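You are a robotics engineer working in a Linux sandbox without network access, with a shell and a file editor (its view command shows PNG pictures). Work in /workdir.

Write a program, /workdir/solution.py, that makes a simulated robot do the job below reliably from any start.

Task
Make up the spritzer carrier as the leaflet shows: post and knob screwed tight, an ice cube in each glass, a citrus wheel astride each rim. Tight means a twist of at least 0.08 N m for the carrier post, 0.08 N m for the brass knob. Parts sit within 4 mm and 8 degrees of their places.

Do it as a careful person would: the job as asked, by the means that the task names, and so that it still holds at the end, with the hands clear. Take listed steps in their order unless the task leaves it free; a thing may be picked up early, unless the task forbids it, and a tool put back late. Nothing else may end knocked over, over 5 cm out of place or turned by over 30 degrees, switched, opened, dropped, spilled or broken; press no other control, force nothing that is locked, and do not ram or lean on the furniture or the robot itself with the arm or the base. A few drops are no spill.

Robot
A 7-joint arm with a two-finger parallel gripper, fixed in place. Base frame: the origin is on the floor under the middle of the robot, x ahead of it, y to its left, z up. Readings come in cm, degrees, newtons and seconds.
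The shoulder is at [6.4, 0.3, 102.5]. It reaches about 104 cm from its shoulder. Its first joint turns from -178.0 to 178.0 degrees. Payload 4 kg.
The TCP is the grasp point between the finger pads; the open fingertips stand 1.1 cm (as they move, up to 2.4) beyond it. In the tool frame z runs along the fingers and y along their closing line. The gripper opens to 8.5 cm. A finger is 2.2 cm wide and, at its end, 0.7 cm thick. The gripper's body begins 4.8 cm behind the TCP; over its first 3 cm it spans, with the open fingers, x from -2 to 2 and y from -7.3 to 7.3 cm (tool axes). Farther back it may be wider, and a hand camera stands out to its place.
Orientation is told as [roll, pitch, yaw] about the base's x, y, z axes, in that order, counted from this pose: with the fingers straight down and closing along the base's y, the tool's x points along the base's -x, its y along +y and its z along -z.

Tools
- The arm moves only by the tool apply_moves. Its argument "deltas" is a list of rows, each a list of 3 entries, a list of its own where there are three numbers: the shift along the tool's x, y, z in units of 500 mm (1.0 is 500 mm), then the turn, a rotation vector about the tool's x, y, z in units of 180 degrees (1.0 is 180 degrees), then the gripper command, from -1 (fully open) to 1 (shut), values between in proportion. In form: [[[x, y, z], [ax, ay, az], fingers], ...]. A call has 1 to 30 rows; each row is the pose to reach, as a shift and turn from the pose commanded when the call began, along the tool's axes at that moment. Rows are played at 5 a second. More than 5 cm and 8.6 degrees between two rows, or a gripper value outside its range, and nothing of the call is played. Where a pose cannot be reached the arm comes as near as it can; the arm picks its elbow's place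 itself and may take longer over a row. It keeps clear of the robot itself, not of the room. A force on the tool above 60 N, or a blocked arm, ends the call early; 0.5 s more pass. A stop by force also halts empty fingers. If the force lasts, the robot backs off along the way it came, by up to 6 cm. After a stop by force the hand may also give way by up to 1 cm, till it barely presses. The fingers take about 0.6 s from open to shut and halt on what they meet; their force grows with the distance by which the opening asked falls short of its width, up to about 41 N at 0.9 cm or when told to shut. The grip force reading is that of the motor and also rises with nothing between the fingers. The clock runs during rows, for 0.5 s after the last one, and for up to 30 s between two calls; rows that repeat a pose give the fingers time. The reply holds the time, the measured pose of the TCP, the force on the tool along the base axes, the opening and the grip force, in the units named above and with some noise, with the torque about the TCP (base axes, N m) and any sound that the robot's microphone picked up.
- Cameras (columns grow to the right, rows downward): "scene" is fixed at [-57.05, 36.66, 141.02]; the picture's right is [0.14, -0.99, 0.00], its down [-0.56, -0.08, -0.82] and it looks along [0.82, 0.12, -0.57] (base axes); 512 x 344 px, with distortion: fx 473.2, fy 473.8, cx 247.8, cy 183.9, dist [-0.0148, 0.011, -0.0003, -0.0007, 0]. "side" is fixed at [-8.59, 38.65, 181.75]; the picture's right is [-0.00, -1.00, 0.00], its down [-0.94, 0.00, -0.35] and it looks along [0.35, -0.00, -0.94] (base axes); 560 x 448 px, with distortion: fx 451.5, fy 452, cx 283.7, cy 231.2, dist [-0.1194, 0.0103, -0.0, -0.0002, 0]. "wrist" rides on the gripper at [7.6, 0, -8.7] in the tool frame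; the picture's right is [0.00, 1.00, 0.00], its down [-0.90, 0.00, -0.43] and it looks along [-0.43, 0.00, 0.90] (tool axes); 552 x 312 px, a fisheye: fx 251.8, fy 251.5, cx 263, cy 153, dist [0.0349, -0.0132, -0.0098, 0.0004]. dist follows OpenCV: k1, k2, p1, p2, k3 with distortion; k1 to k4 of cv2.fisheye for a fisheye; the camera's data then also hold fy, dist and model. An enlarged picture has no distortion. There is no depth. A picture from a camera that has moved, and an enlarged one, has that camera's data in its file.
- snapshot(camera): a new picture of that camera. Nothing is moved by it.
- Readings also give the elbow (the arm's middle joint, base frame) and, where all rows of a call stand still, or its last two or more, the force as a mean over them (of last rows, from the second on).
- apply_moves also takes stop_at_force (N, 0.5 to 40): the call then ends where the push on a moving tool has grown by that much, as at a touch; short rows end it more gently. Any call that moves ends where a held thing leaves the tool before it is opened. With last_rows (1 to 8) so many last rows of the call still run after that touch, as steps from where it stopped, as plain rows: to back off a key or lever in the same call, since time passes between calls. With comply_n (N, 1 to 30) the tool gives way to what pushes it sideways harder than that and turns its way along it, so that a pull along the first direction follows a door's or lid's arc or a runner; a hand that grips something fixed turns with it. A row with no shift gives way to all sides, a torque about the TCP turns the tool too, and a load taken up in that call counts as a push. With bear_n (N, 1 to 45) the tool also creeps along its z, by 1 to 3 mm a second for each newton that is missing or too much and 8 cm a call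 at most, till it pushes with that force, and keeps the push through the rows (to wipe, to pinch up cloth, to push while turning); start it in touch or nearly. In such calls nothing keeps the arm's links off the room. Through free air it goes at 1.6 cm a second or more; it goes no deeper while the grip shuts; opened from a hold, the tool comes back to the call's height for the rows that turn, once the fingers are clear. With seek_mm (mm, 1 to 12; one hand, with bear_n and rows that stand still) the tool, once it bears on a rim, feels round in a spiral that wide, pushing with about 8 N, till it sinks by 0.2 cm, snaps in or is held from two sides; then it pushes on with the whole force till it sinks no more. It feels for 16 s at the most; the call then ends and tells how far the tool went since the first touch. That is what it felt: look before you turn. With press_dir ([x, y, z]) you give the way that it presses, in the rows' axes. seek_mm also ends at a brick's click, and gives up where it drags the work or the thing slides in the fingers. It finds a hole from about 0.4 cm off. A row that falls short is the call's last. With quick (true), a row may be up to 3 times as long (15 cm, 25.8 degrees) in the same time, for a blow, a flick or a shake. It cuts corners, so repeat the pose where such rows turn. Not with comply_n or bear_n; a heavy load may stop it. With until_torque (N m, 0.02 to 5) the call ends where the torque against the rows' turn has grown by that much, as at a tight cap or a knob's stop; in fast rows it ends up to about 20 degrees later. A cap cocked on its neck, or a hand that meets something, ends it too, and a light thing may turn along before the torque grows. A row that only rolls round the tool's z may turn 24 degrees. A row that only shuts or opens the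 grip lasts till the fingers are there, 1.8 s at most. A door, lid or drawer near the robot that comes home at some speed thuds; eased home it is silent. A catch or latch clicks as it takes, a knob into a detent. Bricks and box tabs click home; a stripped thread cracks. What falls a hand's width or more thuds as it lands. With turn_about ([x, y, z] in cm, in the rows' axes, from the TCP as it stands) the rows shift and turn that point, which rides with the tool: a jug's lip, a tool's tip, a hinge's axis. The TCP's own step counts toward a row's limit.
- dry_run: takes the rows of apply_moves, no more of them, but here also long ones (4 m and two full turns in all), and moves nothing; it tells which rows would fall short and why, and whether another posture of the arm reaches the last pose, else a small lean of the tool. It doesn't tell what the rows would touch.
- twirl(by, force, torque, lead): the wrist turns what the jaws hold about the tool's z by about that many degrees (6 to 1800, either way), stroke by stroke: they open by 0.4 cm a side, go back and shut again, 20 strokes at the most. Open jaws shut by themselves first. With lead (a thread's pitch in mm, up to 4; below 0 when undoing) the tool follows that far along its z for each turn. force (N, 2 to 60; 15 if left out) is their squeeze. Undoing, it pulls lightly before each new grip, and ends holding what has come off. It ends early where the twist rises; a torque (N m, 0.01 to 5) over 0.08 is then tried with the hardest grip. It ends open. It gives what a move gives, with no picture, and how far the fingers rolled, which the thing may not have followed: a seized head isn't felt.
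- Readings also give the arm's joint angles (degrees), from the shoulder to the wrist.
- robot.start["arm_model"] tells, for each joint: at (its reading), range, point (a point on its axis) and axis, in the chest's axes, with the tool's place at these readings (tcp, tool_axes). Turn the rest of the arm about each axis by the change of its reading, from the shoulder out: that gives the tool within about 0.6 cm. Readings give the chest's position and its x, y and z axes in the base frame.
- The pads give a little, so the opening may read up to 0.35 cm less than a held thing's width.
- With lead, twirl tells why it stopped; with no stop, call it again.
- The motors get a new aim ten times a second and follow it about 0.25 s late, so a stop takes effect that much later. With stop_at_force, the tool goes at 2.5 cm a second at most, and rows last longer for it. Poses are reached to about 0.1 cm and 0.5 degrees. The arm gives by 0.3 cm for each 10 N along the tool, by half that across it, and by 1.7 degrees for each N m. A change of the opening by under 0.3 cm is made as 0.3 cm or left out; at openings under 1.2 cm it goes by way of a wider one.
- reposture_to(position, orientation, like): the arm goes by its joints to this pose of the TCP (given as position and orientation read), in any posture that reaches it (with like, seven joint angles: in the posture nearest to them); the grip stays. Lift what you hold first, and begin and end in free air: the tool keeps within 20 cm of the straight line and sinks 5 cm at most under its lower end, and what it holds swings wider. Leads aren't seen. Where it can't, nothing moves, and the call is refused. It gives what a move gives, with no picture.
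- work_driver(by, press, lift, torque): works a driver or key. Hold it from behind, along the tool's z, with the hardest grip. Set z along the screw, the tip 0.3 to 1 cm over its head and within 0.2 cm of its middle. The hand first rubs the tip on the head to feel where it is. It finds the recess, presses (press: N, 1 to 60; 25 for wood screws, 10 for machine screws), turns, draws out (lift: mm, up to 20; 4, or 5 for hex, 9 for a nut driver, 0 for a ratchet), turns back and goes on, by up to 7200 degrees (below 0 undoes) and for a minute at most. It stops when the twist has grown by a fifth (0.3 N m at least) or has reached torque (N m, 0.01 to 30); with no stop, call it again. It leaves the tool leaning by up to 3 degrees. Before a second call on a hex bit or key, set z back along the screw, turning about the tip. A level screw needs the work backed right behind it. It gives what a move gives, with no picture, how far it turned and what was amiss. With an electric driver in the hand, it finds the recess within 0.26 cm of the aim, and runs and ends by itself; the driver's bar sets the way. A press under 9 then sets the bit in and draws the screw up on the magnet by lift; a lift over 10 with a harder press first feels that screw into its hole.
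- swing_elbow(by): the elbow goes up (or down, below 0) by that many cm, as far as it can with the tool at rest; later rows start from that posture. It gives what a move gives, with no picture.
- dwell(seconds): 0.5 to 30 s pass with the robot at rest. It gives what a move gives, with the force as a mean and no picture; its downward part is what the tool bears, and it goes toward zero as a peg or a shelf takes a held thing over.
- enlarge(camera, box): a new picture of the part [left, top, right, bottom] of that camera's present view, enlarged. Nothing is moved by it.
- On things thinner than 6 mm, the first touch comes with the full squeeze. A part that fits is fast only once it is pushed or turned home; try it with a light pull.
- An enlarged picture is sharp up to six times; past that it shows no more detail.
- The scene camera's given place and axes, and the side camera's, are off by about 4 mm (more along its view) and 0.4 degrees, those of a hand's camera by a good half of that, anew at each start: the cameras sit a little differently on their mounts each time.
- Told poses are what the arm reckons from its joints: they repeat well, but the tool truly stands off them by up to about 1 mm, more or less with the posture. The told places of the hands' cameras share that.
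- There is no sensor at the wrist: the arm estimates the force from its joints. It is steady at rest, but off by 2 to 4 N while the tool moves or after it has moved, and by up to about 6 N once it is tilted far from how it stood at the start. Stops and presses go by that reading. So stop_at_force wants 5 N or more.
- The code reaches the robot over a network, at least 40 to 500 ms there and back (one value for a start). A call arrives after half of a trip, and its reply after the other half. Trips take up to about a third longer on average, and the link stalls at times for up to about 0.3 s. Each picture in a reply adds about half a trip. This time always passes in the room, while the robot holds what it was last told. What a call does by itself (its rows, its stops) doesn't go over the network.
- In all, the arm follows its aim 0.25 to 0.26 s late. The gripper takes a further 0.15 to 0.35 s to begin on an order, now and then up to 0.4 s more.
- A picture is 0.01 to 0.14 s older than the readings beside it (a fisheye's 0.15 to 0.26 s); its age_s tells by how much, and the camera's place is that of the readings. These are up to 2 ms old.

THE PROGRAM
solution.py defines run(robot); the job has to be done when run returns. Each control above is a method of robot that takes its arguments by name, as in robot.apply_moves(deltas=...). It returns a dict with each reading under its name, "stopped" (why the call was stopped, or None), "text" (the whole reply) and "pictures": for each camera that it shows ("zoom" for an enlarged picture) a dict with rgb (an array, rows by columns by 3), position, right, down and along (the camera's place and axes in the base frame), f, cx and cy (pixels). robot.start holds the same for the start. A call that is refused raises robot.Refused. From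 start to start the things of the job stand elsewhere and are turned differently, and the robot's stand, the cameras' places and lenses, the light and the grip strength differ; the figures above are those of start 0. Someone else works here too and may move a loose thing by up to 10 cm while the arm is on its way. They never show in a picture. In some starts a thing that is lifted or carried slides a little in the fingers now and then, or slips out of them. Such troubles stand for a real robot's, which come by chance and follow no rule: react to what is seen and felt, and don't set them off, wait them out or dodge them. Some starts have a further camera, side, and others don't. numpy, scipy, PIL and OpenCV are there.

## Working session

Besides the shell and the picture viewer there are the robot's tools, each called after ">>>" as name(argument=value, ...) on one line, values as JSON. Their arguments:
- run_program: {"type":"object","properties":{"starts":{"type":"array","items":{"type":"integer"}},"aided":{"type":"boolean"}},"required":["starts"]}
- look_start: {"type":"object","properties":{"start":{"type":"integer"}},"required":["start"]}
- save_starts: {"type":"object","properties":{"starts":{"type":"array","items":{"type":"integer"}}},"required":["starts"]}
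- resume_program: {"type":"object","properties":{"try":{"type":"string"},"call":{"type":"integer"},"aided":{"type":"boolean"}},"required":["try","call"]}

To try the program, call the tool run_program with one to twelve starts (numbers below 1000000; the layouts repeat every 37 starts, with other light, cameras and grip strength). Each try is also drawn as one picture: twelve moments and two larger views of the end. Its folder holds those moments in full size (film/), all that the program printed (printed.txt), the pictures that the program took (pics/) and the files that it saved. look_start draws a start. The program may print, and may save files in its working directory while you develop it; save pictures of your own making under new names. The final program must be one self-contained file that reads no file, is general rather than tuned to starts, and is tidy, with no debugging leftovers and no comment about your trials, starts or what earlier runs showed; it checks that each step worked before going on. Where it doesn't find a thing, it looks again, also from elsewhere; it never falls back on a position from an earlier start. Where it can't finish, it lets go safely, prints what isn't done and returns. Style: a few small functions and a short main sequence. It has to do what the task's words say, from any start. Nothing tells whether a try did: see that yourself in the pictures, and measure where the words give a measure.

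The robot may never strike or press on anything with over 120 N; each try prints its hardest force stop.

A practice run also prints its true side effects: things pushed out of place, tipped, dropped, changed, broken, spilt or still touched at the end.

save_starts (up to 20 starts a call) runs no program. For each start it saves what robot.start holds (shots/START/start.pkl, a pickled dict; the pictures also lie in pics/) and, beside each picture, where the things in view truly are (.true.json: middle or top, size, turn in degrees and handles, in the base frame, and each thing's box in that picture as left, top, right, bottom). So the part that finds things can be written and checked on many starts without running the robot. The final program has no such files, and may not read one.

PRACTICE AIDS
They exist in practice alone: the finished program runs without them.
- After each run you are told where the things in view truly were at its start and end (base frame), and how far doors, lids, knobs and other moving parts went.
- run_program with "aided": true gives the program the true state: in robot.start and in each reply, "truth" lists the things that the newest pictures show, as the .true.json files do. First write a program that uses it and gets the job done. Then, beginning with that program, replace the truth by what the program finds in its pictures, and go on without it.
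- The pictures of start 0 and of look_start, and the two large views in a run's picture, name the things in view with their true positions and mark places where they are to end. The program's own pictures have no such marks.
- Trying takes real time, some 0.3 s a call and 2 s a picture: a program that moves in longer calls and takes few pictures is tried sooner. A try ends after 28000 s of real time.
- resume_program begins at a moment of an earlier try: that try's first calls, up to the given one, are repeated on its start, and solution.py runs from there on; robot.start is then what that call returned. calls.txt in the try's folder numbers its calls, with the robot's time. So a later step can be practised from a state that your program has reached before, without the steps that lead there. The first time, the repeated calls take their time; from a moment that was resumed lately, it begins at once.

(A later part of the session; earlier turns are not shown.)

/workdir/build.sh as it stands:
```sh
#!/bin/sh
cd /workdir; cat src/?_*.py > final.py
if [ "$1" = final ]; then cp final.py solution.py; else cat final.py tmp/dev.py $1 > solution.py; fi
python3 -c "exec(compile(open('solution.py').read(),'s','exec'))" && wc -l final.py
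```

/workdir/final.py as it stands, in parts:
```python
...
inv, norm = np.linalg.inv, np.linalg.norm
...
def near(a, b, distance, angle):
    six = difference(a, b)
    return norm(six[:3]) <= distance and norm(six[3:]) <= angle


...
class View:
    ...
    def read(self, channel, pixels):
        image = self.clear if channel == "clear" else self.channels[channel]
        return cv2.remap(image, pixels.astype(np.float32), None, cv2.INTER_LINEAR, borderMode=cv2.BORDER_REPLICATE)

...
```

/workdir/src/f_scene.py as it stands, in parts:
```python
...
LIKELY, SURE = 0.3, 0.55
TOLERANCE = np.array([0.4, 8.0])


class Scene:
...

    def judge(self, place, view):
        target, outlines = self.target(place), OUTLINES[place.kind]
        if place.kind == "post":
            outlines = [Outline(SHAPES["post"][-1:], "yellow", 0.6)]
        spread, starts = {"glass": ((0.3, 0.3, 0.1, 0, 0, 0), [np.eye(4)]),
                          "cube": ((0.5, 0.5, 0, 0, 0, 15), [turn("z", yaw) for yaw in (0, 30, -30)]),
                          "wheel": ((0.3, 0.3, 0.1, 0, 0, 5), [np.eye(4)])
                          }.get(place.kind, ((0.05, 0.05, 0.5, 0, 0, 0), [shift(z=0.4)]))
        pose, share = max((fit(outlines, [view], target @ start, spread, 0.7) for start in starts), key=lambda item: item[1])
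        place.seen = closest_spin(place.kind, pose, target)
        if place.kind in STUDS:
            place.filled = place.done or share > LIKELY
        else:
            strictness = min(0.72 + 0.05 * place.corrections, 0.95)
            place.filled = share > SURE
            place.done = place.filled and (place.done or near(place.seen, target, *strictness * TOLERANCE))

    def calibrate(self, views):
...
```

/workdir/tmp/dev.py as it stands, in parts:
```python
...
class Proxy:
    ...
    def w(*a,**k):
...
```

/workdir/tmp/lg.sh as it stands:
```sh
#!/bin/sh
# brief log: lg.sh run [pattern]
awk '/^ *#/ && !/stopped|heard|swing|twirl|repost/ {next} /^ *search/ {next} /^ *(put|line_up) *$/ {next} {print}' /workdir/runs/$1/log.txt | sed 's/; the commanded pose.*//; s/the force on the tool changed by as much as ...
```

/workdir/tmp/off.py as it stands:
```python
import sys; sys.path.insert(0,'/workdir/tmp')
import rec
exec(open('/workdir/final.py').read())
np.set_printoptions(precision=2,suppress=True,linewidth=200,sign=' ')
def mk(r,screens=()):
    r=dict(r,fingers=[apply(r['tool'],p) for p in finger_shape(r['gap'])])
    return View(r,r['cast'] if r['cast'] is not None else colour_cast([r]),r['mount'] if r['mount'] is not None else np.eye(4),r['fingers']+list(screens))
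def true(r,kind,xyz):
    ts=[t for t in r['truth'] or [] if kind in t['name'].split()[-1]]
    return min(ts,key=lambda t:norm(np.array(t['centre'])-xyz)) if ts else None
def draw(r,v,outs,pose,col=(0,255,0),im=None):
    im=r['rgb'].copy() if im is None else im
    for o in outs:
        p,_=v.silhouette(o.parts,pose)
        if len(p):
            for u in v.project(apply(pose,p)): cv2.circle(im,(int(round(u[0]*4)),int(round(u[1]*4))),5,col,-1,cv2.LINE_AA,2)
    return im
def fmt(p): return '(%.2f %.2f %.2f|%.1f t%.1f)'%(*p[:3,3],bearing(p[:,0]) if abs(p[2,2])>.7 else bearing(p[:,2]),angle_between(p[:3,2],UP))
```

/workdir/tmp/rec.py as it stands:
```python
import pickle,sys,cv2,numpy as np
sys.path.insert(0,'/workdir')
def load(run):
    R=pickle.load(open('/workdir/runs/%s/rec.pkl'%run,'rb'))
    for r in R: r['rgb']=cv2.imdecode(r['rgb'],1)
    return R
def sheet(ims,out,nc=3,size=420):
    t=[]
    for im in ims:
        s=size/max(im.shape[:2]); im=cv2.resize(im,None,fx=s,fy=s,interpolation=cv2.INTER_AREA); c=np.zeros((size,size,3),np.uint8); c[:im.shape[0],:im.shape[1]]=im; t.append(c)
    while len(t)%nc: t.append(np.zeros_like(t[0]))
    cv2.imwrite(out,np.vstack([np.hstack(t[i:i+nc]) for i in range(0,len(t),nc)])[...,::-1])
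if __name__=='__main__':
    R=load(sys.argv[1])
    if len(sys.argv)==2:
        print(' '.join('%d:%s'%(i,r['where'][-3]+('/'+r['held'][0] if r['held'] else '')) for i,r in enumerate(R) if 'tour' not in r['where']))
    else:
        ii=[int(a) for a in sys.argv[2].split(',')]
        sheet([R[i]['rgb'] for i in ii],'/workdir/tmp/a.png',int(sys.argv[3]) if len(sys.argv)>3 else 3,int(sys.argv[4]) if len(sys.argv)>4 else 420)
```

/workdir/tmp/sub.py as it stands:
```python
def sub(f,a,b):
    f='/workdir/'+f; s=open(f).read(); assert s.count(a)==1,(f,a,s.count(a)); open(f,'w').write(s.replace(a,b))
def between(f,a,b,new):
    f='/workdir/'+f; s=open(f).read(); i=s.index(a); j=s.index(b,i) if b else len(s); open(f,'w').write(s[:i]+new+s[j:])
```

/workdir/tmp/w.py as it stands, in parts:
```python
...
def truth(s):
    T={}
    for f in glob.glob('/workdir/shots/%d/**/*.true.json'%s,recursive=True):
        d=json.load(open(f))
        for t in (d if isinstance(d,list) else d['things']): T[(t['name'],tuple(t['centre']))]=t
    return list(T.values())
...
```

View /workdir/tmp/a.png

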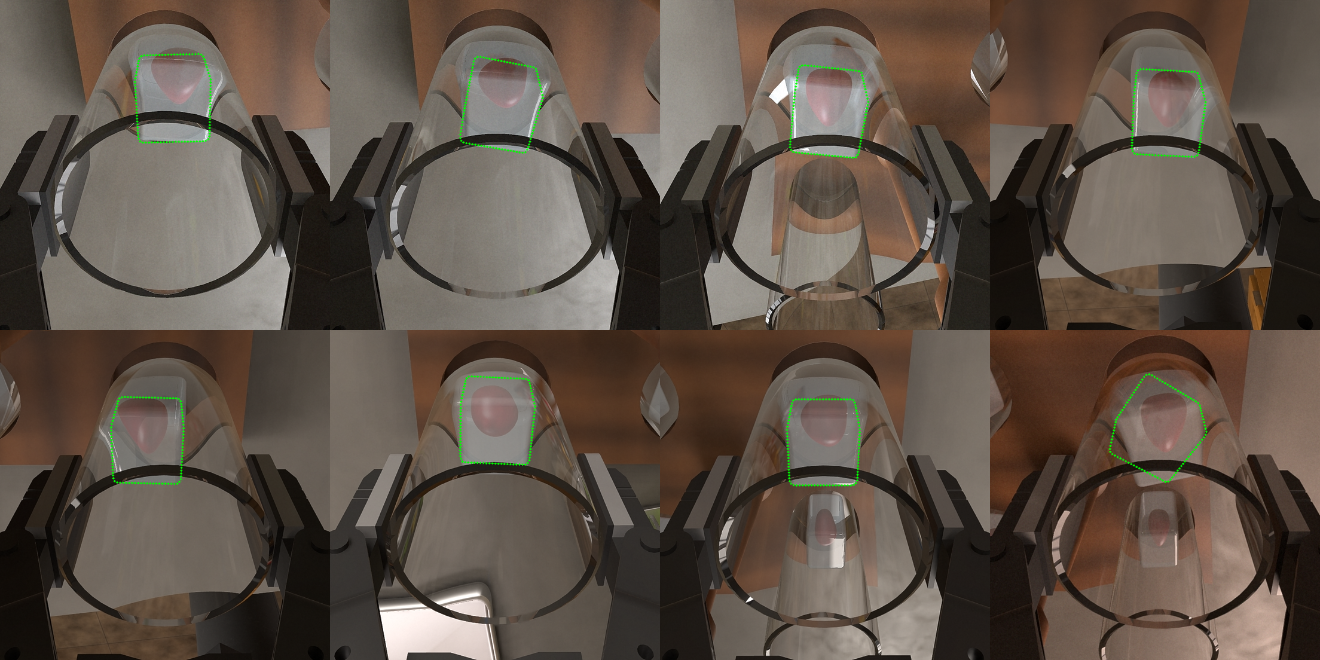

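```bash
cd /workdir; cat > tmp/e1.py <<'E'
exec(open('/workdir/tmp/sub.py').read())
sub('src/f_scene.py','''            strictness = min(0.72 + 0.05 * place.corrections, 0.95)
            place.filled = share > SURE
            place.done = place.filled and (place.done or near(place.seen, target, *strictness * TOLERANCE))
''','''            leeway = min(0.29 + 0.02 * place.corrections, 0.37)
            place.filled = share > SURE
            place.done = place.filled and (place.done or near(place.seen, target, leeway, 5.5))
''')
sub('src/f_scene.py','TOLERANCE = np.array([0.4, 8.0])\n','')
sub('src/f_scene.py','''    def judge(self, place, view):
''','''    def judge(self, place, view):
        """Note whether the place is filled, and whether the thing sits well within 4 mm and 8 degrees of it."""
''')
E
python3 tmp/e1.py; ./build.sh; cat > tmp/chk.py <<'E'
# chk.py: paste "truly, at the end" text on stdin; prints worst offsets against the leaflet's places
import sys,re,numpy as np
for line in sys.stdin:
    T=[(n.strip(),np.array([float(x) for x in p.split(',')]),float(a)) for n,p,a in re.findall(r'([a-z ]+) middle \[([^\]]+)\], turned (\S+) deg',line)]
    if not T: continue
    c,ya=[(p,a) for n,p,a in T if n.endswith('spritzer carrier')][0]
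    r=np.radians(ya); M=np.array([[np.cos(r),np.sin(r)],[-np.sin(r),np.cos(r)]]); out=[]
    for n,p,a in T:
        l=M@(p-c)[:2]; s=np.sign(l)
        if 'cube' in n: out.append('c%.2f/%.0f'%(np.linalg.norm(l-5.39*s),(a-ya+45)%90-45))
        if 'wheel' in n: out.append('%s%d%d %.2f/%.0f z%.1f'%(n[:2],*(s>0),np.linalg.norm(l-(5.39+2.73/2**.5)*s),(a-ya-np.degrees(np.arctan2(s[1],s[0]))+90)%180-90,p[2]))
    print(' '.join(out))
E
```

```text
1463 final.py
```

>>> run_program(starts=[54,59,61,63])

```text
start 54: the program ran to its end; ended at 1232 s after 474 calls; force stops 0; side effects: none; picture: runs/044_start54/film.png
truly, at the start (base frame, cm): spritzer carrier middle [31.0, 46.7, 76.0], turned 141.0 degrees; spritzer glass middle [16.3, 65.7, 78.2], turned 149.0 degrees; berry ice cube middle [35.8, 24.6, 75.9], turned -36.0 degrees; lime wheel middle [56.7, 38.0, 76.9], turned 23.0 degrees; spritzer glass middle [7.3, 57.8, 78.2], turned -32.0 degrees; berry ice cube middle [41.0, 21.6, 75.9], turned -32.0 degrees; lemon wheel middle [58.7, 33.3, 76.9], turned 23.0 degrees; spritzer glass middle [19.4, 57.6, 78.2], turned -45.0 degrees; berry ice cube middle [38.8, 29.8, 75.9], turned -28.0 degrees; lime wheel middle [60.8, 28.5, 76.9], turned 23.0 degrees; spritzer glass middle [-2.3, 60.5, 78.2], turned -54.0 degrees; berry ice cube middle [44.0, 26.8, 75.9], turned -24.0 degrees; lemon wheel middle [62.9, 23.7, 76.9], turned 23.0 degrees; carrier post middle [25.6, 78.3, 75.4], turned -5.0 degrees; brass knob middle [30.2, 67.5, 75.6], turned -83.0 degrees; ice dish middle [39.9, 25.7, 74.6], turned -30.0 degrees
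truly, at the end (base frame, cm): spritzer carrier middle [30.9, 46.6, 76.0], turned 136.0 degrees; spritzer glass middle [23.4, 46.6, 79.4], turned 102.0 degrees; berry ice cube middle [31.2, 39.2, 77.5], turned -132.0 degrees; lime wheel middle [20.7, 46.4, 83.0], turned -179.0 degrees; spritzer glass middle [30.9, 54.2, 79.4], turned -77.0 degrees; berry ice cube middle [23.2, 46.7, 77.5], turned -137.0 degrees; lemon wheel middle [31.1, 36.2, 83.0], turned -89.0 degrees; spritzer glass middle [31.0, 39.0, 79.4], turned -103.0 degrees; berry ice cube middle [38.7, 46.7, 77.5], turned -134.0 degrees; lime wheel middle [41.3, 46.7, 83.0], turned 1.0 degrees; spritzer glass middle [38.5, 46.8, 79.4], turned 80.0 degrees; berry ice cube middle [30.9, 54.1, 77.5], turned -136.0 degrees; lemon wheel middle [30.8, 56.9, 83.0], turned 91.0 degrees; carrier post middle [30.9, 46.6, 83.6], turned 161.0 degrees; brass knob middle [30.9, 46.6, 91.0], turned 24.0 degrees; ice dish middle [39.9, 25.7, 74.6], turned -30.0 degrees
14 done 568 s  ['post:fill the thing has slipped from the fingers', 'shake_ice', 'shake_ice', 'shake_ice', 'shake_ice', 'shake_ice'] c 0.34/-3 c 0.25/2 c 0.13/1 c 0.09/-2 w 0.02/-0 w 0.02/0 w 0.07/-0 w 0.04/0

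start 59: the program ran to its end; ended at 1050 s after 363 calls; force stops 0; side effects: none; picture: runs/044_start59/film.png
truly, at the start (base frame, cm): spritzer carrier middle [49.6, 40.3, 76.0], turned 123.0 degrees; spritzer glass middle [30.5, 29.7, 78.2], turned 129.0 degrees; berry ice cube middle [51.7, 13.8, 75.9], turned -60.0 degrees; lime wheel middle [63.6, 24.1, 76.9], turned 65.0 degrees; spritzer glass middle [8.9, 52.7, 78.2], turned -160.0 degrees; berry ice cube middle [55.3, 9.0, 75.9], turned -56.0 degrees; lemon wheel middle [68.3, 21.9, 76.9], turned 65.0 degrees; spritzer glass middle [34.5, 48.9, 78.2], turned -45.0 degrees; berry ice cube middle [56.6, 17.4, 75.9], turned -52.0 degrees; lime wheel middle [73.0, 19.7, 76.9], turned 65.0 degrees; spritzer glass middle [30.4, 58.1, 78.2], turned 44.0 degrees; berry ice cube middle [60.1, 12.5, 75.9], turned -48.0 degrees; lemon wheel middle [77.8, 17.6, 76.9], turned 65.0 degrees; carrier post middle [22.9, 66.5, 75.4], turned 87.0 degrees; brass knob middle [40.9, 61.9, 75.6], turned -10.0 degrees
truly, at the end (base frame, cm): spritzer carrier middle [49.7, 40.2, 76.0], turned 118.0 degrees; spritzer glass middle [42.4, 42.5, 79.4], turned -114.0 degrees; berry ice cube middle [42.4, 42.5, 77.5], turned -151.0 degrees; lime wheel middle [59.6, 37.3, 83.0], turned -17.0 degrees; spritzer glass middle [51.9, 47.5, 79.4], turned -125.0 degrees; berry ice cube middle [57.2, 37.8, 77.5], turned -150.0 degrees; lemon wheel middle [52.7, 50.1, 83.0], turned -107.0 degrees; spritzer glass middle [57.0, 37.9, 79.4], turned -2.0 degrees; berry ice cube middle [47.4, 33.0, 77.5], turned 28.0 degrees; lime wheel middle [39.8, 43.2, 83.0], turned -17.0 degrees; spritzer glass middle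 [47.5, 32.9, 79.4], turned -18.0 degrees; berry ice cube middle [52.0, 47.5, 77.5], turned 28.0 degrees; lemon wheel middle [46.7, 30.4, 83.0], turned 73.0 degrees; carrier post middle [49.7, 40.2, 83.6], turned -102.0 degrees; brass knob middle [49.7, 40.2, 91.0], turned 107.0 degrees; leaflet middle [62.5, 63.8, 87.3], turned -44.0 degrees
14 done 473 s  ['glass:close_on the glass is not in the fingers'] c 0.03/2 c 0.07/-0 c 0.25/3 c 0.01/0 w 0.09/0 w 0.12/-0 w 0.08/-0 w 0.09/-0

start 61: the program ran to its end; ended at 998 s after 343 calls; force stops 0; side effects: none; picture: runs/044_start61/film.png
truly, at the start (base frame, cm): spritzer carrier middle [41.2, 47.6, 76.0], turned 104.0 degrees; spritzer glass middle [8.7, 62.0, 78.2], turned 116.0 degrees; berry ice cube middle [46.3, 19.7, 75.9], turned -33.0 degrees; lime wheel middle [60.4, 36.1, 76.9], turned 49.0 degrees; spritzer glass middle [30.2, 31.8, 78.2], turned 140.0 degrees; berry ice cube middle [51.7, 17.0, 75.9], turned -29.0 degrees; lemon wheel middle [64.3, 32.6, 76.9], turned 49.0 degrees; spritzer glass middle [18.5, 57.9, 78.2], turned -171.0 degrees; berry ice cube middle [49.0, 25.0, 75.9], turned -25.0 degrees; lime wheel middle [68.2, 29.2, 76.9], turned 49.0 degrees; spritzer glass middle [19.8, 76.1, 78.2], turned 71.0 degrees; berry ice cube middle [54.4, 22.3, 75.9], turned -21.0 degrees; lemon wheel middle [72.1, 25.8, 76.9], turned 49.0 degrees; carrier post middle [26.3, 69.8, 75.4], turned 36.0 degrees; brass knob middle [12.0, 48.1, 75.6], turned -136.0 degrees
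truly, at the end (base frame, cm): spritzer carrier middle [41.2, 47.6, 76.0], turned 104.0 degrees; spritzer glass middle [34.8, 51.5, 79.4], turned 40.0 degrees; berry ice cube middle [37.4, 41.1, 77.5], turned -76.0 degrees; lime wheel middle [50.2, 42.4, 83.0], turned -31.0 degrees; spritzer glass middle [45.2, 54.3, 79.4], turned -116.0 degrees; berry ice cube middle [47.7, 43.7, 77.5], turned -76.0 degrees; lemon wheel middle [46.6, 56.5, 83.0], turned 59.0 degrees; spritzer glass middle [47.8, 43.7, 79.4], turned -67.0 degrees; berry ice cube middle [34.6, 51.3, 77.5], turned 104.0 degrees; lime wheel middle [32.5, 52.9, 83.0], turned 149.0 degrees; spritzer glass middle [37.3, 41.1, 79.4], turned 10.0 degrees; berry ice cube middle [45.3, 54.1, 77.5], turned -166.0 degrees; lemon wheel middle [35.9, 38.8, 83.0], turned 59.0 degrees; carrier post middle [41.2, 47.6, 83.6], turned 116.0 degrees; brass knob middle [41.2, 47.6, 91.0], turned -1.0 degrees; leaflet middle [56.2, 69.2, 87.3], turned -42.0 degrees
14 done 451 s  ['cube:close_on the thing has slipped from the fingers'] c 0.21/0 c 0.07/1 c 0.10/-0 c 0.09/-0 w 0.11/-0 w 0.08/0 w 0.09/0 w 0.06/0

start 63: the program ran to its end; ended at 873 s after 315 calls; force stops 0; side effects: none; picture: runs/044_start63/film.png
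truly, at the start (base frame, cm): spritzer carrier middle [40.2, 47.3, 76.0], turned 129.0 degrees; spritzer glass middle [38.4, 25.1, 78.2], turned -146.0 degrees; berry ice cube middle [42.9, 13.4, 75.9], turned -36.0 degrees; lime wheel middle [52.6, 29.5, 76.9], turned 40.0 degrees; spritzer glass middle [18.0, 34.6, 78.2], turned -95.0 degrees; berry ice cube middle [48.1, 10.4, 75.9], turned -32.0 degrees; lemon wheel middle [56.0, 25.5, 76.9], turned 40.0 degrees; spritzer glass middle [5.4, 50.8, 78.2], turned 31.0 degrees; berry ice cube middle [45.9, 18.6, 75.9], turned -28.0 degrees; lime wheel middle [59.3, 21.6, 76.9], turned 40.0 degrees; spritzer glass middle [14.5, 56.9, 78.2], turned 28.0 degrees; berry ice cube middle [51.1, 15.7, 75.9], turned -24.0 degrees; lemon wheel middle [62.7, 17.6, 76.9], turned 40.0 degrees; carrier post middle [27.3, 38.8, 75.4], turned 152.0 degrees; brass knob middle [28.8, 79.2, 75.6], turned -99.0 degrees
truly, at the end (base frame, cm): spritzer carrier middle [40.2, 47.3, 76.0], turned 129.0 degrees; spritzer glass middle [32.7, 48.0, 79.4], turned 163.0 degrees; berry ice cube middle [39.6, 39.7, 77.5], turned -141.0 degrees; lime wheel middle [50.6, 46.3, 83.0], turned -5.0 degrees; spritzer glass middle [39.5, 39.6, 79.4], turned -146.0 degrees; berry ice cube middle [32.6, 48.2, 77.5], turned -50.0 degrees; lemon wheel middle [39.3, 36.9, 83.0], turned -96.0 degrees; spritzer glass middle [40.9, 54.9, 79.4], turned 161.0 degrees; berry ice cube middle [47.9, 46.6, 77.5], turned -51.0 degrees; lime wheel middle [30.0, 48.4, 83.0], turned 174.0 degrees; spritzer glass middle [47.9, 46.5, 79.4], turned -22.0 degrees; berry ice cube middle [41.0, 54.8, 77.5], turned -141.0 degrees; lemon wheel middle [41.3, 57.6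, 83.0], turned 85.0 degrees; carrier post middle [40.2, 47.3, 83.6], turned -49.0 degrees; brass knob middle [40.2, 47.3, 91.0], turned -23.0 degrees; leaflet middle [56.1, 63.4, 87.3], turned -45.0 degrees
14 done 393 s  [] c 0.16/1 c 0.07/-0 c 0.08/2 c 0.10/0 w 0.06/-0 w 0.10/-0 w 0.09/0 w 0.07/0
```

```bash
cd /workdir; sh tmp/lg.sh 044_start54 150 | grep  "judge cube\|shake\|=== cube"; grep -n "TROUBLE" -B10 -A4 runs/044_start61/log.txt | cut -c1-260 | head -60;  grep -n "TROUBLE" -B8 -A2 runs/044_start59/log.txt | cut -c1-200; grep -n "TROUBLE" -B6 -A2 runs/044_start54/log.txt | cut -c1-260
```

```text
fill ==== cube (30.89 54.12 76.10|135.8 t0.0)
 -> judge cube True True q0.89,0.89,0.89 off [-0.05 0.08 0. 0. 0. -1.66] 
fill ==== cube (38.68 46.62 76.10|135.8 t0.0)
 -> judge cube True True q0.89,0.89,0.89 off [-0.07 -0.06 0. 0. 0. -0.07] 
fill ==== cube (23.44 46.43 76.10|135.9 t0.0)
 -> judge cube True False q0.89,0.36,0.36 off [ 0.67 -0.17 0. 0. 0. 0.35] 
 shake_ice 
 -> judge cube True True q0.89,0.82,0.89 off [ 0.28 -0.07 0. 0. 0. -2.17] 
 -> judge cube True True q0.89,0.73,0.89 off [ 0.28 -0.07 0. 0. 0. -2.39] 
fill ==== cube (31.10 38.92 76.10|135.7 t0.0)
 -> judge cube True False q0.89,0.78,0.82 off [ 0.2 -0.36 0. 0. 0. 0.48] 
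 shake_ice 
 -> judge cube True False q0.89,0.51,0.31 off [-0.27 0.58 0. 0. 0. 0.85] 
 -> judge cube True False q0.89,0.33,0.31 off [-0.27 0.58 0. 0. 0. 0.89] 
 shake_ice 
 -> judge cube True False q0.89,0.89,0.76 off [-0.14 0.33 0. 0. 0. 1.24] 
 -> judge cube True False q0.89,0.82,0.76 off [-0.13 0.32 0. 0. 0. 1.07] 
 shake_ice 
 -> judge cube True False q0.89,0.38,0.44 off [ 0.32 -0.57 0. 0. 0. 1.67] 
 -> judge cube True False q0.89,0.36,0.31 off [ 0.32 -0.56 0. 0. 0. 1.61] 
 shake_ice 
 -> judge cube True True q0.89,0.89,0.73 off [ 0.09 -0.28 0. 0. 0. 1.88] 
 -> judge cube True True q0.89,0.89,0.89 off [ 0.09 -0.27 0. 0. 0. 1.95] 
-> judge cube True True q0.80,0.48,0.77 off [ 0.33 -0.07 0. 0. 0. -2.66] 
-> judge cube True True q0.76,0.67,0.62 off [ 0.08 -0.24 0. 0. 0. 1.68] 
-> judge cube True True q0.84,0.80,0.73 off [-0.1 -0.09 0. 0. 0. 1.04] 
-> judge cube True True q0.75,0.55,0.75 off [-0.07 0.06 0. 0. 0. -2.03] 
326- -> judge cube True True q0.89,0.89,0.89  off [-0.14  0.14  0.    0.    0.   -0.33] 
327-fill ==== cube (37.35 41.01 76.10|104.2 t0.0)
328- close_on cube (46.31 19.69 74.50|57.0 t0.0) cost 0.3 (2.35, 0.45, 2.8, 4.2, 0, 0.0, True, 0)
329-  #218 apply_m 15  t 755.0 r343 [46.35, 19.73, 96.68] F [0.8, 0.6, 0.3] gap 8.47 0.0 q32,23,9,92,-4,64,35 
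330-  #219 apply_m 5  t 756.8 r343 [46.38, 19.71, 87.73] F [0.1, 2.1, 1.4] gap 8.47 0.1 q31,29,8,100,-5,49,36 
331-  #220 pic51 [203, 68, 322, 186]
332-  -> sight 0.96 [ 46.3   19.61  75.9 ] 
333-  #221 apply_m 2  t 758.9 r344 [46.29, 19.62, 86.29] F [-2.2, 0.9, 0.4] gap 4.22 0.0 q31,31,7,101,-5,47,36 
334-  #222 apply_m 16 {'stop_at_force': 6} t 762.8 r345 [46.38, 19.54, 78.73] F [0.0, 2.2, 1.7] gap 4.22 0.0 q30,39,7,105,-7,36,38 
335-  #223 apply_m 5  t 764.8 r346 [46.33, 19.58, 78.75] F [0.3, 2.2, 1.7] gap 2.66 0.0 q30,39,7,105,-7,36,38 ['stopped in row 5: the held thing left the tool; the commanded pose is now the measured one']
336:  TROUBLE in close_on the thing has slipped from the fingers
337-Looking again: the thing has slipped from the fingers.
338-recover 
339- #224 apply_m 7  t 766.9 r347 [46.33, 19.57, 87.78] F [1.1, 0.9, 0.7] gap 2.66 0.0 q31,29,8,100,-5,50,36 
340- #225 apply_m 5  t 769.5 r348 [46.32, 19.58, 87.75] F [1.2, 0.8, 0.6] gap 8.51 0.0 q31,29,8,100,-5,50,36 
135- close_on glass (8.92 52.67 74.00|0.0 t0.0) cost 0.5 (6.7, 1.7, 5.8, 7.6, 0, 0.0, True, 0)
136-  #95 apply_m 26  t 484.0 r208 [8.84, 52.52, 96.6] F [0.1, 1.5, -1.6] gap 8.51 0.1 q88,32,2,76,-1,71,-85 
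137-  #96 apply_m 4  t 485.5 r209 [8.87, 52.57, 90.0] F [2.3, 0.6, -0.5] gap 8.51 0.0 q87,36,1,82,-1,61,-85 
138-  #97 pic23 [190, 54, 333, 197]
139-  -> sight 0.91 [  8.88  52.7   78.25] 
140-  #98 apply_m 2  t 487.6 r210 [8.87, 52.57, 88.47] F [1.7, 1.1, -0.4] gap 7.62 0.1 q87,37,1,83,-1,58,-85 
141-  #99 apply_m 16 {'stop_at_force': 6} t 491.5 r211 [8.89, 52.65, 80.92] F [1.3, -0.4, -0.8] gap 7.58 0.1 q87,44,1,87,-1,48,-85 
142-  #100 apply_m 5  t 494.2 r212 [8.9, 52.65, 80.96] F [1.3, -0.4, -0.9] gap 0.0 30.4 q87,43,1,87,-1,48,-85 
143:  TROUBLE in close_on the glass is not in the fingers
144-Looking again: the glass is not in the fingers.
145-recover 
57-  #42 pic13 [151, 39, 375, 264]
58-  -> sight 0.96 [ 46.59  36.32  75.44] 
59-  #43 apply_m 2  t 102.0 r58 [41.53, 39.02, 82.43] F [-0.2, 1.4, -0.2] gap 2.83 0.1 q83,50,21,91,33,50,-120 
60-  #44 apply_m 15 {'stop_at_force': 6} t 105.6 r59 [45.97, 36.62, 76.81] F [-1.0, -0.6, 0.3] gap 2.83 0.0 q78,57,23,93,35,40,-122 
61-  #45 apply_m 5  t 107.4 r60 [45.98, 36.67, 76.94] F [-0.1, 0.5, 2.3] gap 1.77 30.6 q79,56,23,93,35,40,-122 
62- #46 apply_m 7  t 108.9 r61 [45.95, 36.63, 80.38] F [-0.1, 0.7, -0.3] gap 0.0 24.9 q78,52,23,93,35,43,-119 ['stopped in row 6: the held thing left the tool; the commanded pose is now the measured one']
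63: TROUBLE in fill the thing has slipped from the fingers
64-Looking again: the thing has slipped from the fingers.
65-recover 
```

```bash
cd /workdir; grep -n "shake_ice" -B3 -A3 runs/044_start54/log.txt | cut -c1-120 | sed -n '9,16p;25,32p'; sed -n '/Looking again/,$p' runs/044_start61/log.txt | grep "search\|adopt\|close_on\|survey\|sight" | head -8 | cut -c1-250; grep -h -A8 "close_on cube" runs/044_start6*/log.txt | grep "apply_m 5 .*gap 2\." | cut -c1-120
```

```text
465- #315 pic77 [137, 31, 364, 258]
466- -> track_carrier q0.94 (31.00 46.50 74.00|135.7 t0.0)
467- -> judge cube True False q0.89,0.78,0.82  off [ 0.2  -0.36  0.    0.    0.    0.48] 
468: shake_ice 
469-  close_on glass (31.10 38.87 75.20|135.7 t0.0) cost 0.5 (6.7, 1.7, 5.8, 7.6, 0, 0.0, True, 0)
470-   #316 apply_m 30  t 923.0 r417 [30.99, 39.05, 96.68] F [-0.1, 0.0, 0.3] gap 8.51 0.1 q47,26,-15,88,7,66,65 
471-   #317 apply_m 2  t 923.9 r417 [31.04, 38.85, 96.59] F [-0.4, 0.6, 0.9] gap 8.51 0.1 q46,26,-16,89,8,65,71 
--
529- #355 pic87 [137, 30, 364, 257]
530- -> track_carrier q0.94 (31.01 46.51 74.00|135.8 t0.0)
531- -> judge cube True False q0.89,0.82,0.76  off [-0.13  0.32  0.    0.    0.    1.07] 
532: shake_ice 
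533-  close_on glass (31.11 38.89 75.20|135.8 t0.0) cost 1.0 (6.7, 1.7, 5.8, 7.6, 5, 0.4166666666666667, True, 0)
534-   #356 apply_m 30  t 1009.3 r460 [31.61, 38.44, 96.68] F [-1.2, -0.1, 1.0] gap 8.51 0.1 q41,25,-17,90,3,64,65 
535-   #357 apply_m 2  t 1010.3 r460 [31.61, 38.27, 96.66] F [0.6, 0.4, -0.1] gap 8.51 0.1 q39,25,-19,91,4,63,71 
--
survey 
-> survey mount [-0.05  0.02 -0.22 -0.18 -0.18  0.05] carrier (41.27 47.59 74.00|104.1 t0.0) cube(46.35 19.66 74.50|56.8 t0.0) lemon(72.27 25.73 76.95|48.7 t0.0) lime(68.27 29.28 76.95|48.0 t0.0) lime(60.44 36.04 76.95|49.2 t0.0) lemon(64.38 32.65 76
 close_on cube (46.35 19.66 74.50|56.8 t0.0) cost 0.3 (2.35, 0.45, 2.8, 4.2, 0, 0.0, True, 0)
  -> sight 0.96 [ 46.3   19.56  75.9 ] 
 close_on wheel (64.38 32.65 76.95|47.2 t0.0) cost 0.5 (1.6, 0.6, 0.8, 2.6, 0, 0.0, True, 0)
  -> sight 0.96 [ 64.3   32.59  76.95] 
 close_on wheel (60.44 36.04 76.95|49.2 t0.0) cost 0.0 (1.6, 0.6, 0.8, 2.6, 0, 0.0, True, 0)
  -> sight 0.96 [ 60.42  35.99  76.95] 
  #170 apply_m 5  t 650.8 r296 [54.32, 22.19, 78.78] F [-1.3, 1.7, -0.1] gap 2.77 1.1 q17,47,-11,86,12,47,34 
  #187 apply_m 5  t 689.4 r313 [51.7, 16.99, 78.77] F [-0.4, -0.3, -1.2] gap 2.77 1.8 q3,45,-26,96,26,44,108 
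  #205 apply_m 5  t 726.9 r329 [49.12, 24.91, 78.83] F [-0.2, 0.1, 1.1] gap 2.77 1.7 q23,44,-10,94,11,42,26 
  #223 apply_m 5  t 764.8 r346 [46.33, 19.58, 78.75] F [0.3, 2.2, 1.7] gap 2.66 0.0 q30,39,7,105,-7,36,38 ['stopped in r
  #255 apply_m 5  t 821.3 r371 [46.32, 19.53, 78.75] F [-0.4, 0.1, 0.1] gap 2.66 0.5 q23,39,-3,105,3,35,28 
  #175 apply_m 5  t 612.1 r266 [51.13, 15.62, 78.73] F [-4.0, 2.1, 0.4] gap 2.73 2.3 q16,41,-3,99,4,39,44 
  #192 apply_m 5  t 646.8 r283 [45.89, 18.64, 78.77] F [-2.3, 0.0, 0.3] gap 2.73 1.8 q21,38,-4,106,5,34,33 
  #209 apply_m 5  t 679.2 r298 [48.13, 10.4, 78.8] F [-3.3, 0.9, 0.2] gap 2.75 1.4 q2,39,-17,107,18,36,117 
  #226 apply_m 5  t 712.3 r313 [42.9, 13.33, 78.79] F [-2.1, 2.3, -0.1] gap 2.73 2.0 q16,34,-4,116,4,29,31 
```

```bash
cd /workdir; python3 - <<'E'
exec(open('/workdir/tmp/w.py').read())
for s in (24,26,17,0,1): print(s,sorted(set((tuple(t['centre']),str(t.get('size'))) for t in truth(s) if 'cube' in t['name'])))
E
for r in runs/0[34]*; do [ -f $r/log.txt ] && echo $r $(grep -h -A9 "\(close_on\|take\) cube" $r/log.txt | grep "apply_m 5 .*gap 2\." | sed 's/.*gap \([0-9.]*\) \([0-9.]*\).*/\1:\2/'); done | awk 'NF>1'; sed -n '/#255/,+14p' runs/044_start61/log.txt | cut -c1-170; python3 tmp/rec.py 044_start61 | grep -n -i "cube\|^ *[56][0-9] " | head -20
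```

```text
24 [((46.3, 19.7, 75.9), '[2.8, 2.8, 2.8]'), ((49.0, 25.0, 75.9), '[2.8, 2.8, 2.8]'), ((51.7, 17.0, 75.9), '[2.8, 2.8, 2.8]'), ((54.4, 22.3, 75.9), '[2.8, 2.8, 2.8]')]
26 [((42.9, 13.4, 75.9), '[2.8, 2.8, 2.8]'), ((45.9, 18.6, 75.9), '[2.8, 2.8, 2.8]'), ((48.1, 10.4, 75.9), '[2.8, 2.8, 2.8]'), ((51.1, 15.7, 75.9), '[2.8, 2.8, 2.8]')]
17 [((35.8, 24.6, 75.9), '[2.8, 2.8, 2.8]'), ((38.8, 29.8, 75.9), '[2.8, 2.8, 2.8]'), ((41.0, 21.6, 75.9), '[2.8, 2.8, 2.8]'), ((44.0, 26.8, 75.9), '[2.8, 2.8, 2.8]')]
0 [((31.4, 22.4, 75.9), '[2.8, 2.8, 2.8]'), ((35.2, 27.0, 75.9), '[2.8, 2.8, 2.8]'), ((36.0, 18.6, 75.9), '[2.8, 2.8, 2.8]'), ((39.8, 23.2, 75.9), '[2.8, 2.8, 2.8]')]
1 [((46.9, 22.7, 75.9), '[2.8, 2.8, 2.8]'), ((50.9, 18.3, 75.9), '[2.8, 2.8, 2.8]'), ((51.4, 26.8, 75.9), '[2.8, 2.8, 2.8]'), ((55.4, 22.3, 75.9), '[2.8, 2.8, 2.8]')]
runs/031_start7 2.75:1.5
runs/034_start38 2.72:1.8 2.75:1.7 2.75:1.3 2.75:2.2
runs/034_start45 2.72:1.6 2.76:1.3 2.76:1.1 2.76:1.4
runs/043_start85 2.75:1.5 2.75:1.2 2.75:1.6 2.73:1.8
runs/043_start87 2.73:2.0 2.77:1.1 2.73:2.3 2.69:5.0
runs/044_start54 2.75:1.4 2.68:4.7 2.72:1.7 2.72:2.1
runs/044_start59 2.74:2.0 2.74:1.7 2.74:1.7 2.74:1.8
runs/044_start61 2.77:1.1 2.77:1.8 2.77:1.7 2.66:0.0 2.66:0.5
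runs/044_start63 2.73:2.3 2.73:1.8 2.75:1.4 2.73:2.0
  #255 apply_m 5  t 821.3 r371 [46.32, 19.53, 78.75] F [-0.4, 0.1, 0.1] gap 2.66 0.5 q23,39,-3,105,3,35,28 
 #256 apply_m 7  t 823.4 r372 [46.33, 19.51, 82.99] F [0.7, 1.7, -0.5] gap 2.66 0.6 q23,34,-4,103,3,41,28 
 put 
  line_up 
   #257 apply_m 13  t 826.8 r373 [37.4, 41.15, 94.65] F [-0.5, -0.8, -0.3] gap 2.66 1.0 q55,32,3,80,-2,67,-36 
   #258 apply_m 3  t 828.1 r374 [37.4, 41.05, 90.42] F [1.1, 1.0, -0.5] gap 2.66 1.0 q54,35,3,84,-2,60,-36 
   #259 pic64 [94, 0, 324, 229]
   -> track_carrier q0.86 (41.27 47.59 74.00|104.1 t0.0)
   #260 pic65 [220, 144, 306, 231]
   -> measure_held q0.88,0.87,0.87,0.20 [ 37.41  41.05  87.58] vs plan [ 0.01 -0.01 -0.03  0.11 -0.04  0.11] 
   #261 apply_m 3  t 830.2 r376 [37.4, 41.07, 88.54] F [-0.6, 0.0, -0.6] gap 2.66 0.7 q54,36,3,85,-2,58,-36 
  #262 apply_m 15 {'stop_at_force': 6} t 834.0 r377 [37.36, 41.09, 85.62] F [-0.5, 0.8, 0.0] gap 2.66 1.1 q54,38,3,87,-2,53,-36 
  -> lower 5.28
  #263 apply_m 5  t 835.7 r378 [37.36, 41.09, 85.61] F [-0.5, 0.8, 0.2] gap 3.0 0.1 q54,38,3,87,-2,53,-36 
  #264 apply_m 7  t 837.8 r378 [37.33, 41.07, 94.62] F [0.1, 1.4, -0.8] gap 3.0 0.2 q54,32,3,80,-1,67,-36 
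1:7:pictures_over 8:pictures_over 9:pictures_over 10:pictures_over 11:sight 12:look_at_held/post 13:sight 14:put/post 15:line_up/post 16:pictures_over 17:pictures_over 18:sight 19:put/knob 20:line_up/knob 21:pictures_over 22:pictures_over 23:sight 24:put/glass 25:look_at_held/glass 26:pictures_over 27:sight 28:put/glass 29:look_at_held/glass 30:pictures_over 31:sight 32:put/glass 33:look_at_held/glass 34:pictures_over 35:sight 36:put/glass 37:look_at_held/glass 38:pictures_over 39:sight 40:put/cube 41:look_at_held/cube 42:pictures_over 43:sight 44:put/cube 45:look_at_held/cube 46:pictures_over 47:sight 48:put/cube 49:look_at_held/cube 50:pictures_over 51:sight 59:pictures_over 60:pictures_over 61:pictures_over 62:pictures_over 63:sight 64:put/cube 65:look_at_held/cube 66:pictures_over 67:sight 68:put/wheel 69:look_at_held/wheel 70:pictures_over 71:sight 72:put/wheel 73:look_at_held/wheel 74:pictures_over 75:sight 76:put/wheel 77:look_at_held/wheel 78:pictures_over 79:sight 80:put/wheel 81:look_at_held/wheel 82:pictures_over 83:pictures_over 84:pictures_over 85:pictures_over 86:pictures_over
```

```bash
cd /workdir; grep -il "crush\|crack" runs/*/printed.txt runs/*/log.txt runs/*/calls.txt 2>/dev/null | head; grep -ih "crush\|crack" runs/*/printed.txt runs/*/log.txt 2>/dev/null | cut -c1-250 | head -12; python3 tmp/rec.py 044_start61 41,45,49,65 4 300 >/dev/null
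```

```text
(no output)
```

View /workdir/tmp/a.png

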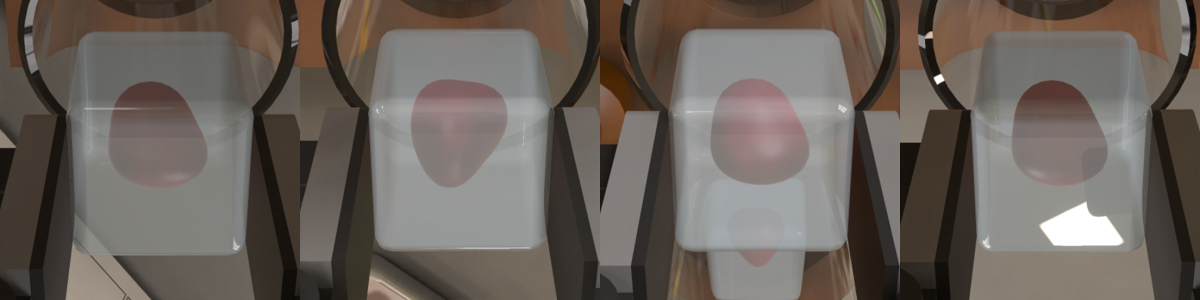

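```bash
cd /workdir; grep -l "2\.68\|2\.7\b" runs/0[012]*/solution.py | tr '\n' ' '; echo; for r in runs/00[1-9]* runs/01*; do echo "$r $(wc -l < $r/printed.txt) $(grep -c . $r/calls.txt)"; done | column -c 200; grep -h "heard\|sound" runs/*/printed.txt runs/*/log.txt | sed 's/.*\(heard[^]]*\).*/\1/' | cut -c1-100 | sort | uniq -c | sort -rn | head
```

```text
runs/010_start0/solution.py runs/018_start5/solution.py runs/019_start5/solution.py runs/020_start5/solution.py runs/021_start5/solution.py runs/022_start5/solution.py runs/023_start5/solution.py runs/024_start5/solution.py runs/025_start1/solution.py runs/025_start2/solution.py runs/025_start4/solution.py runs/025_start6/solution.py runs/026_start5/solution.py runs/027_start5/solution.py runs/028_start3/solution.py runs/029_start4/solution.py runs/029_start7/solution.py 
     20 heard: thud'
      1 heard: thud', 'stopped in row 9: the held thing left the tool; the commanded pose is now the measurebash: column: command not found
```

```bash
cd /workdir; for r in 009_start0 010_start0 011_start0; do ls -d runs/${r%_*}* ; done; tail -32 runs/010_start0/solution.py | cut -c1-200; cut -c1-200 runs/010_start0/printed.txt | head -50
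```

```text
runs/009_start0
runs/010_start0
runs/011_start0
        ts=things(robot.snapshot(camera='scene'),n)+things(robot.snapshot(camera='wrist'),n)
        ts=sorted(ts,key=lambda t:norm(np.array(t['centre'][:2])-(a.at[:2,3] if at is None else at[:2])))[:1]
        print('      truth',[(t['name'],t['centre'],t['yaw'],t['tilt'],t['foot_top_z']) for t in ts]); return ts[0] if ts else None
    def pic(tag,p,h): out.append(dict(a.zoom(p,h),name=tag))
    def scene(P,half):
        c=S['pictures']['scene']; q=np.array(P)-c['position']; z=q@c['along']; u=c['cx']+c['f']*(q@c['right'])/z; v=c['cy']+c['f']*(q@c['down'])/z; h=half*c['f']/z
        robot.enlarge(camera='scene',box=[int(u-1.5*h),int(v-h),int(u+1.5*h),int(v+h)])
    C=np.array([23.87,36.85,76.8]); cy=-134.2
    a.repose(shift(C[0],C[1],98)@hand(100)); a.line(shift(C[0],C[1],88.7)@hand(100))
    for tq in (0.12,0.2,0.3):
        a.note(robot.twirl(by=60,force=30,torque=tq,lead=1.25)); a.show('twirl %.2f'%tq); T('post'); T('spritzer carrier')
    a.grip(5); a.line(raised(a.aim,10)); a.repose(shift(C[0],C[1],98)@hand(60))
    C[:2]=T('post')['centre'][:2]
    k=np.array(T('knob')['centre']); P=shift(k[0],k[1],74+1.6+2.2)@hand(90)
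    a.gap=6; a.sweep(raised(P,12)); a.line(P); a.grip(0); a.show('knob'); a.line(raised(P,18)); a.show('up'); T('knob'); pic('knob held',apply(a.at,[0,0,2]),4)
    Q=shift(C[0],C[1],89.3+1.6+2.2)@hand(90); a.sweep(raised(Q,2.5)); pic('knob over',apply(a.at,[0,0,4]),5); a.line(raised(Q,1.4)); a.line(raised(Q,-0.3),stop_at_force=6); a.show('touch'); T('knob');
    a.note(robot.twirl(by=1800,force=30,torque=0.2,lead=1.25)); a.show('twirl'); T('knob'); T('post'); T('spritzer carrier'); scene(C+13*UP,3)
    a.grip(6); a.line(raised(a.aim,6)); a.repose(shift(C[0],C[1],100)@hand(60)); C[:2]=T('post')['centre'][:2]; cy=T('spritzer carrier')['yaw']
    side=wrap(cy+45+180); K=C+5.39*2**.5*heading(side)
    g=np.array(T('glass',np.array([15.5,52.7]))['centre']); P=shift(g[0],g[1],82.5-0.8)@hand(side)
    a.gap=8.5; a.sweep(raised(P,14)); a.line(P); a.grip(0); a.show('glass'); a.line(raised(P,5)); a.show('up'); T('glass'); pic('glass held',apply(a.at,[0,0,2]),6)
    Q=shift(K[0],K[1],76.8+8.5-0.8)@hand(side); a.line(raised(Q,2)); pic('glass over',apply(a.at,[0,0,4]),8); a.line(raised(Q,0.6)); a.line(raised(Q,-3),stop_at_force=6); a.show('touch'); t=T('glass')
    a.line(raised(a.aim,16)); pic('glass in',K+6*UP,6); K[:2]=t['centre'][:2]; rim=t['foot_top_z'][1]
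    t=T('cube',np.array([31.4,22.4])); c=np.array(t['centre']); s=side+45+wrap(t['yaw']-side-45,90); P=shift(c[0],c[1],77.3-0.9+2.35)@hand(s)
    a.gap=4.5; a.sweep(raised(P,20)); a.line(P); a.grip(0); a.show('cube'); a.line(raised(P,20)); a.show('up'); T('cube'); pic('cube held',apply(a.at,[0,0,2.5]),4)
    Q=shift(K[0],K[1],rim+2.35)@hand(side+45); a.sweep(raised(Q,14)); a.line(raised(Q,2.5)); pic('cube over',apply(a.at,[0,0,4]),5); a.line(raised(Q,-4),stop_at_force=5); a.show('touch'); T('cube'); T
    a.line(raised(a.aim,0.2)); a.grip(3.3); a.show('drop'); T('cube'); T('glass'); a.line(raised(a.aim,18)); pic('cube in',K+2*UP,5)
    t=T('lime',np.array([51.7,37.3])); c=np.array(t['centre']); P=shift(c[0],c[1],79.3-1.7+2.4)@hand(t['yaw'])
    a.gap=3; a.sweep(raised(P,18)); a.line(P); a.grip(0); a.show('wheel'); a.line(raised(P,18)); a.show('up'); T('lime'); pic('wheel held',apply(a.at,[0,0,3]),4)
    W=K+2.78*heading(side); Q=shift(W[0],W[1],rim+2.4-1.7+2.4)@hand(side); a.sweep(raised(Q,10)); a.line(raised(Q,3)); pic('wheel over',apply(a.at,[0,0,4]),5); scene(W+9*UP,4); a.line(raised(Q,-1.5),s
    a.grip(2.5); T('lime'); a.line(raised(a.aim,10)); T('lime'); T('glass'); pic('wheel on',W+7*UP,5); scene(W+8*UP,4)
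    pickle.dump(out,open('data.pkl','wb'))
```

```bash
cd /workdir; grep -i "cube" runs/01[0-9]*/printed.txt runs/01[0-9]*/log.txt 2>/dev/null | grep -i "gap\|force" | cut -c1-220 | head -30; grep -n "2\.68\|ICE" runs/018_start5/solution.py | head -5 | cut -c1-200; grep -n "close_on cube" -A7 runs/044_start61/log.txt | grep "stop_at" | cut -c1-60; sed -n 1,3p runs/044_start61/calls.txt | cut -c1-200
```

```text
runs/010_start0/log.txt:cube t 358.1 [31.34, 22.4, 78.78] [0.0, 0.0, -46.0] F [-1.3, 0.6, 1.9] T [-0.09, -0.13, -0.07] gap 1.6 40.5 q [35.0, 31.2, -8.2, 125.9, 10.6, 23.5, 82.2] 
runs/011_start0/log.txt:cube 0.05 t 182.5 [31.43, 22.39, 78.75] [-0.1, 0.0, -136.1] F [-0.4, 0.6, -0.8] T [-0.17, 0.01, -0.14] gap 2.81 0.3 q [44.1, 30.8, 4.2, 126.2, -5.7, 23.2, 8.6] 
runs/011_start0/log.txt:cube 0.15 t 201.6 [36.0, 18.53, 78.78] [0.2, -0.1, -132.0] F [0.6, 1.3, -0.3] T [-0.2, 0.06, -0.06] gap 2.64 6.8 q [36.5, 31.7, 6.5, 123.7, -7.6, 25.0, 24.0] 
runs/011_start0/log.txt:cube 0.30 t 222.4 [35.22, 27.03, 78.78] [0.1, 0.2, -128.1] F [0.9, 1.5, -0.3] T [-0.17, 0.18, -0.11] gap 2.69 4.9 q [46.0, 34.8, 4.7, 115.5, -5.3, 29.7, 14.4] 
runs/011_start0/log.txt:cube 0.45 t 241.5 [39.85, 23.23, 78.79] [0.1, 0.2, -123.8] F [-0.6, 1.0, 1.6] T [-0.02, -0.07, -0.11] gap 2.6 10.0 q [38.2, 35.8, 5.5, 113.1, -6.1, 31.2, 27.7] 
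251-  #169 apply_m 15 {'stop_at_force': 6} t 648.6 r295 [54.
278-  #186 apply_m 15 {'stop_at_force': 6} t 687.5 r312 [51.
306-  #204 apply_m 15 {'stop_at_force': 6} t 724.8 r329 [49.
334-  #222 apply_m 16 {'stop_at_force': 6} t 762.8 r345 [46.
386-  #254 apply_m 15 {'stop_at_force': 6} t 819.0 r370 [46.
1 6.4 s reposture_to
2 7.6 s apply_moves
3 7.8 s enlarge
```

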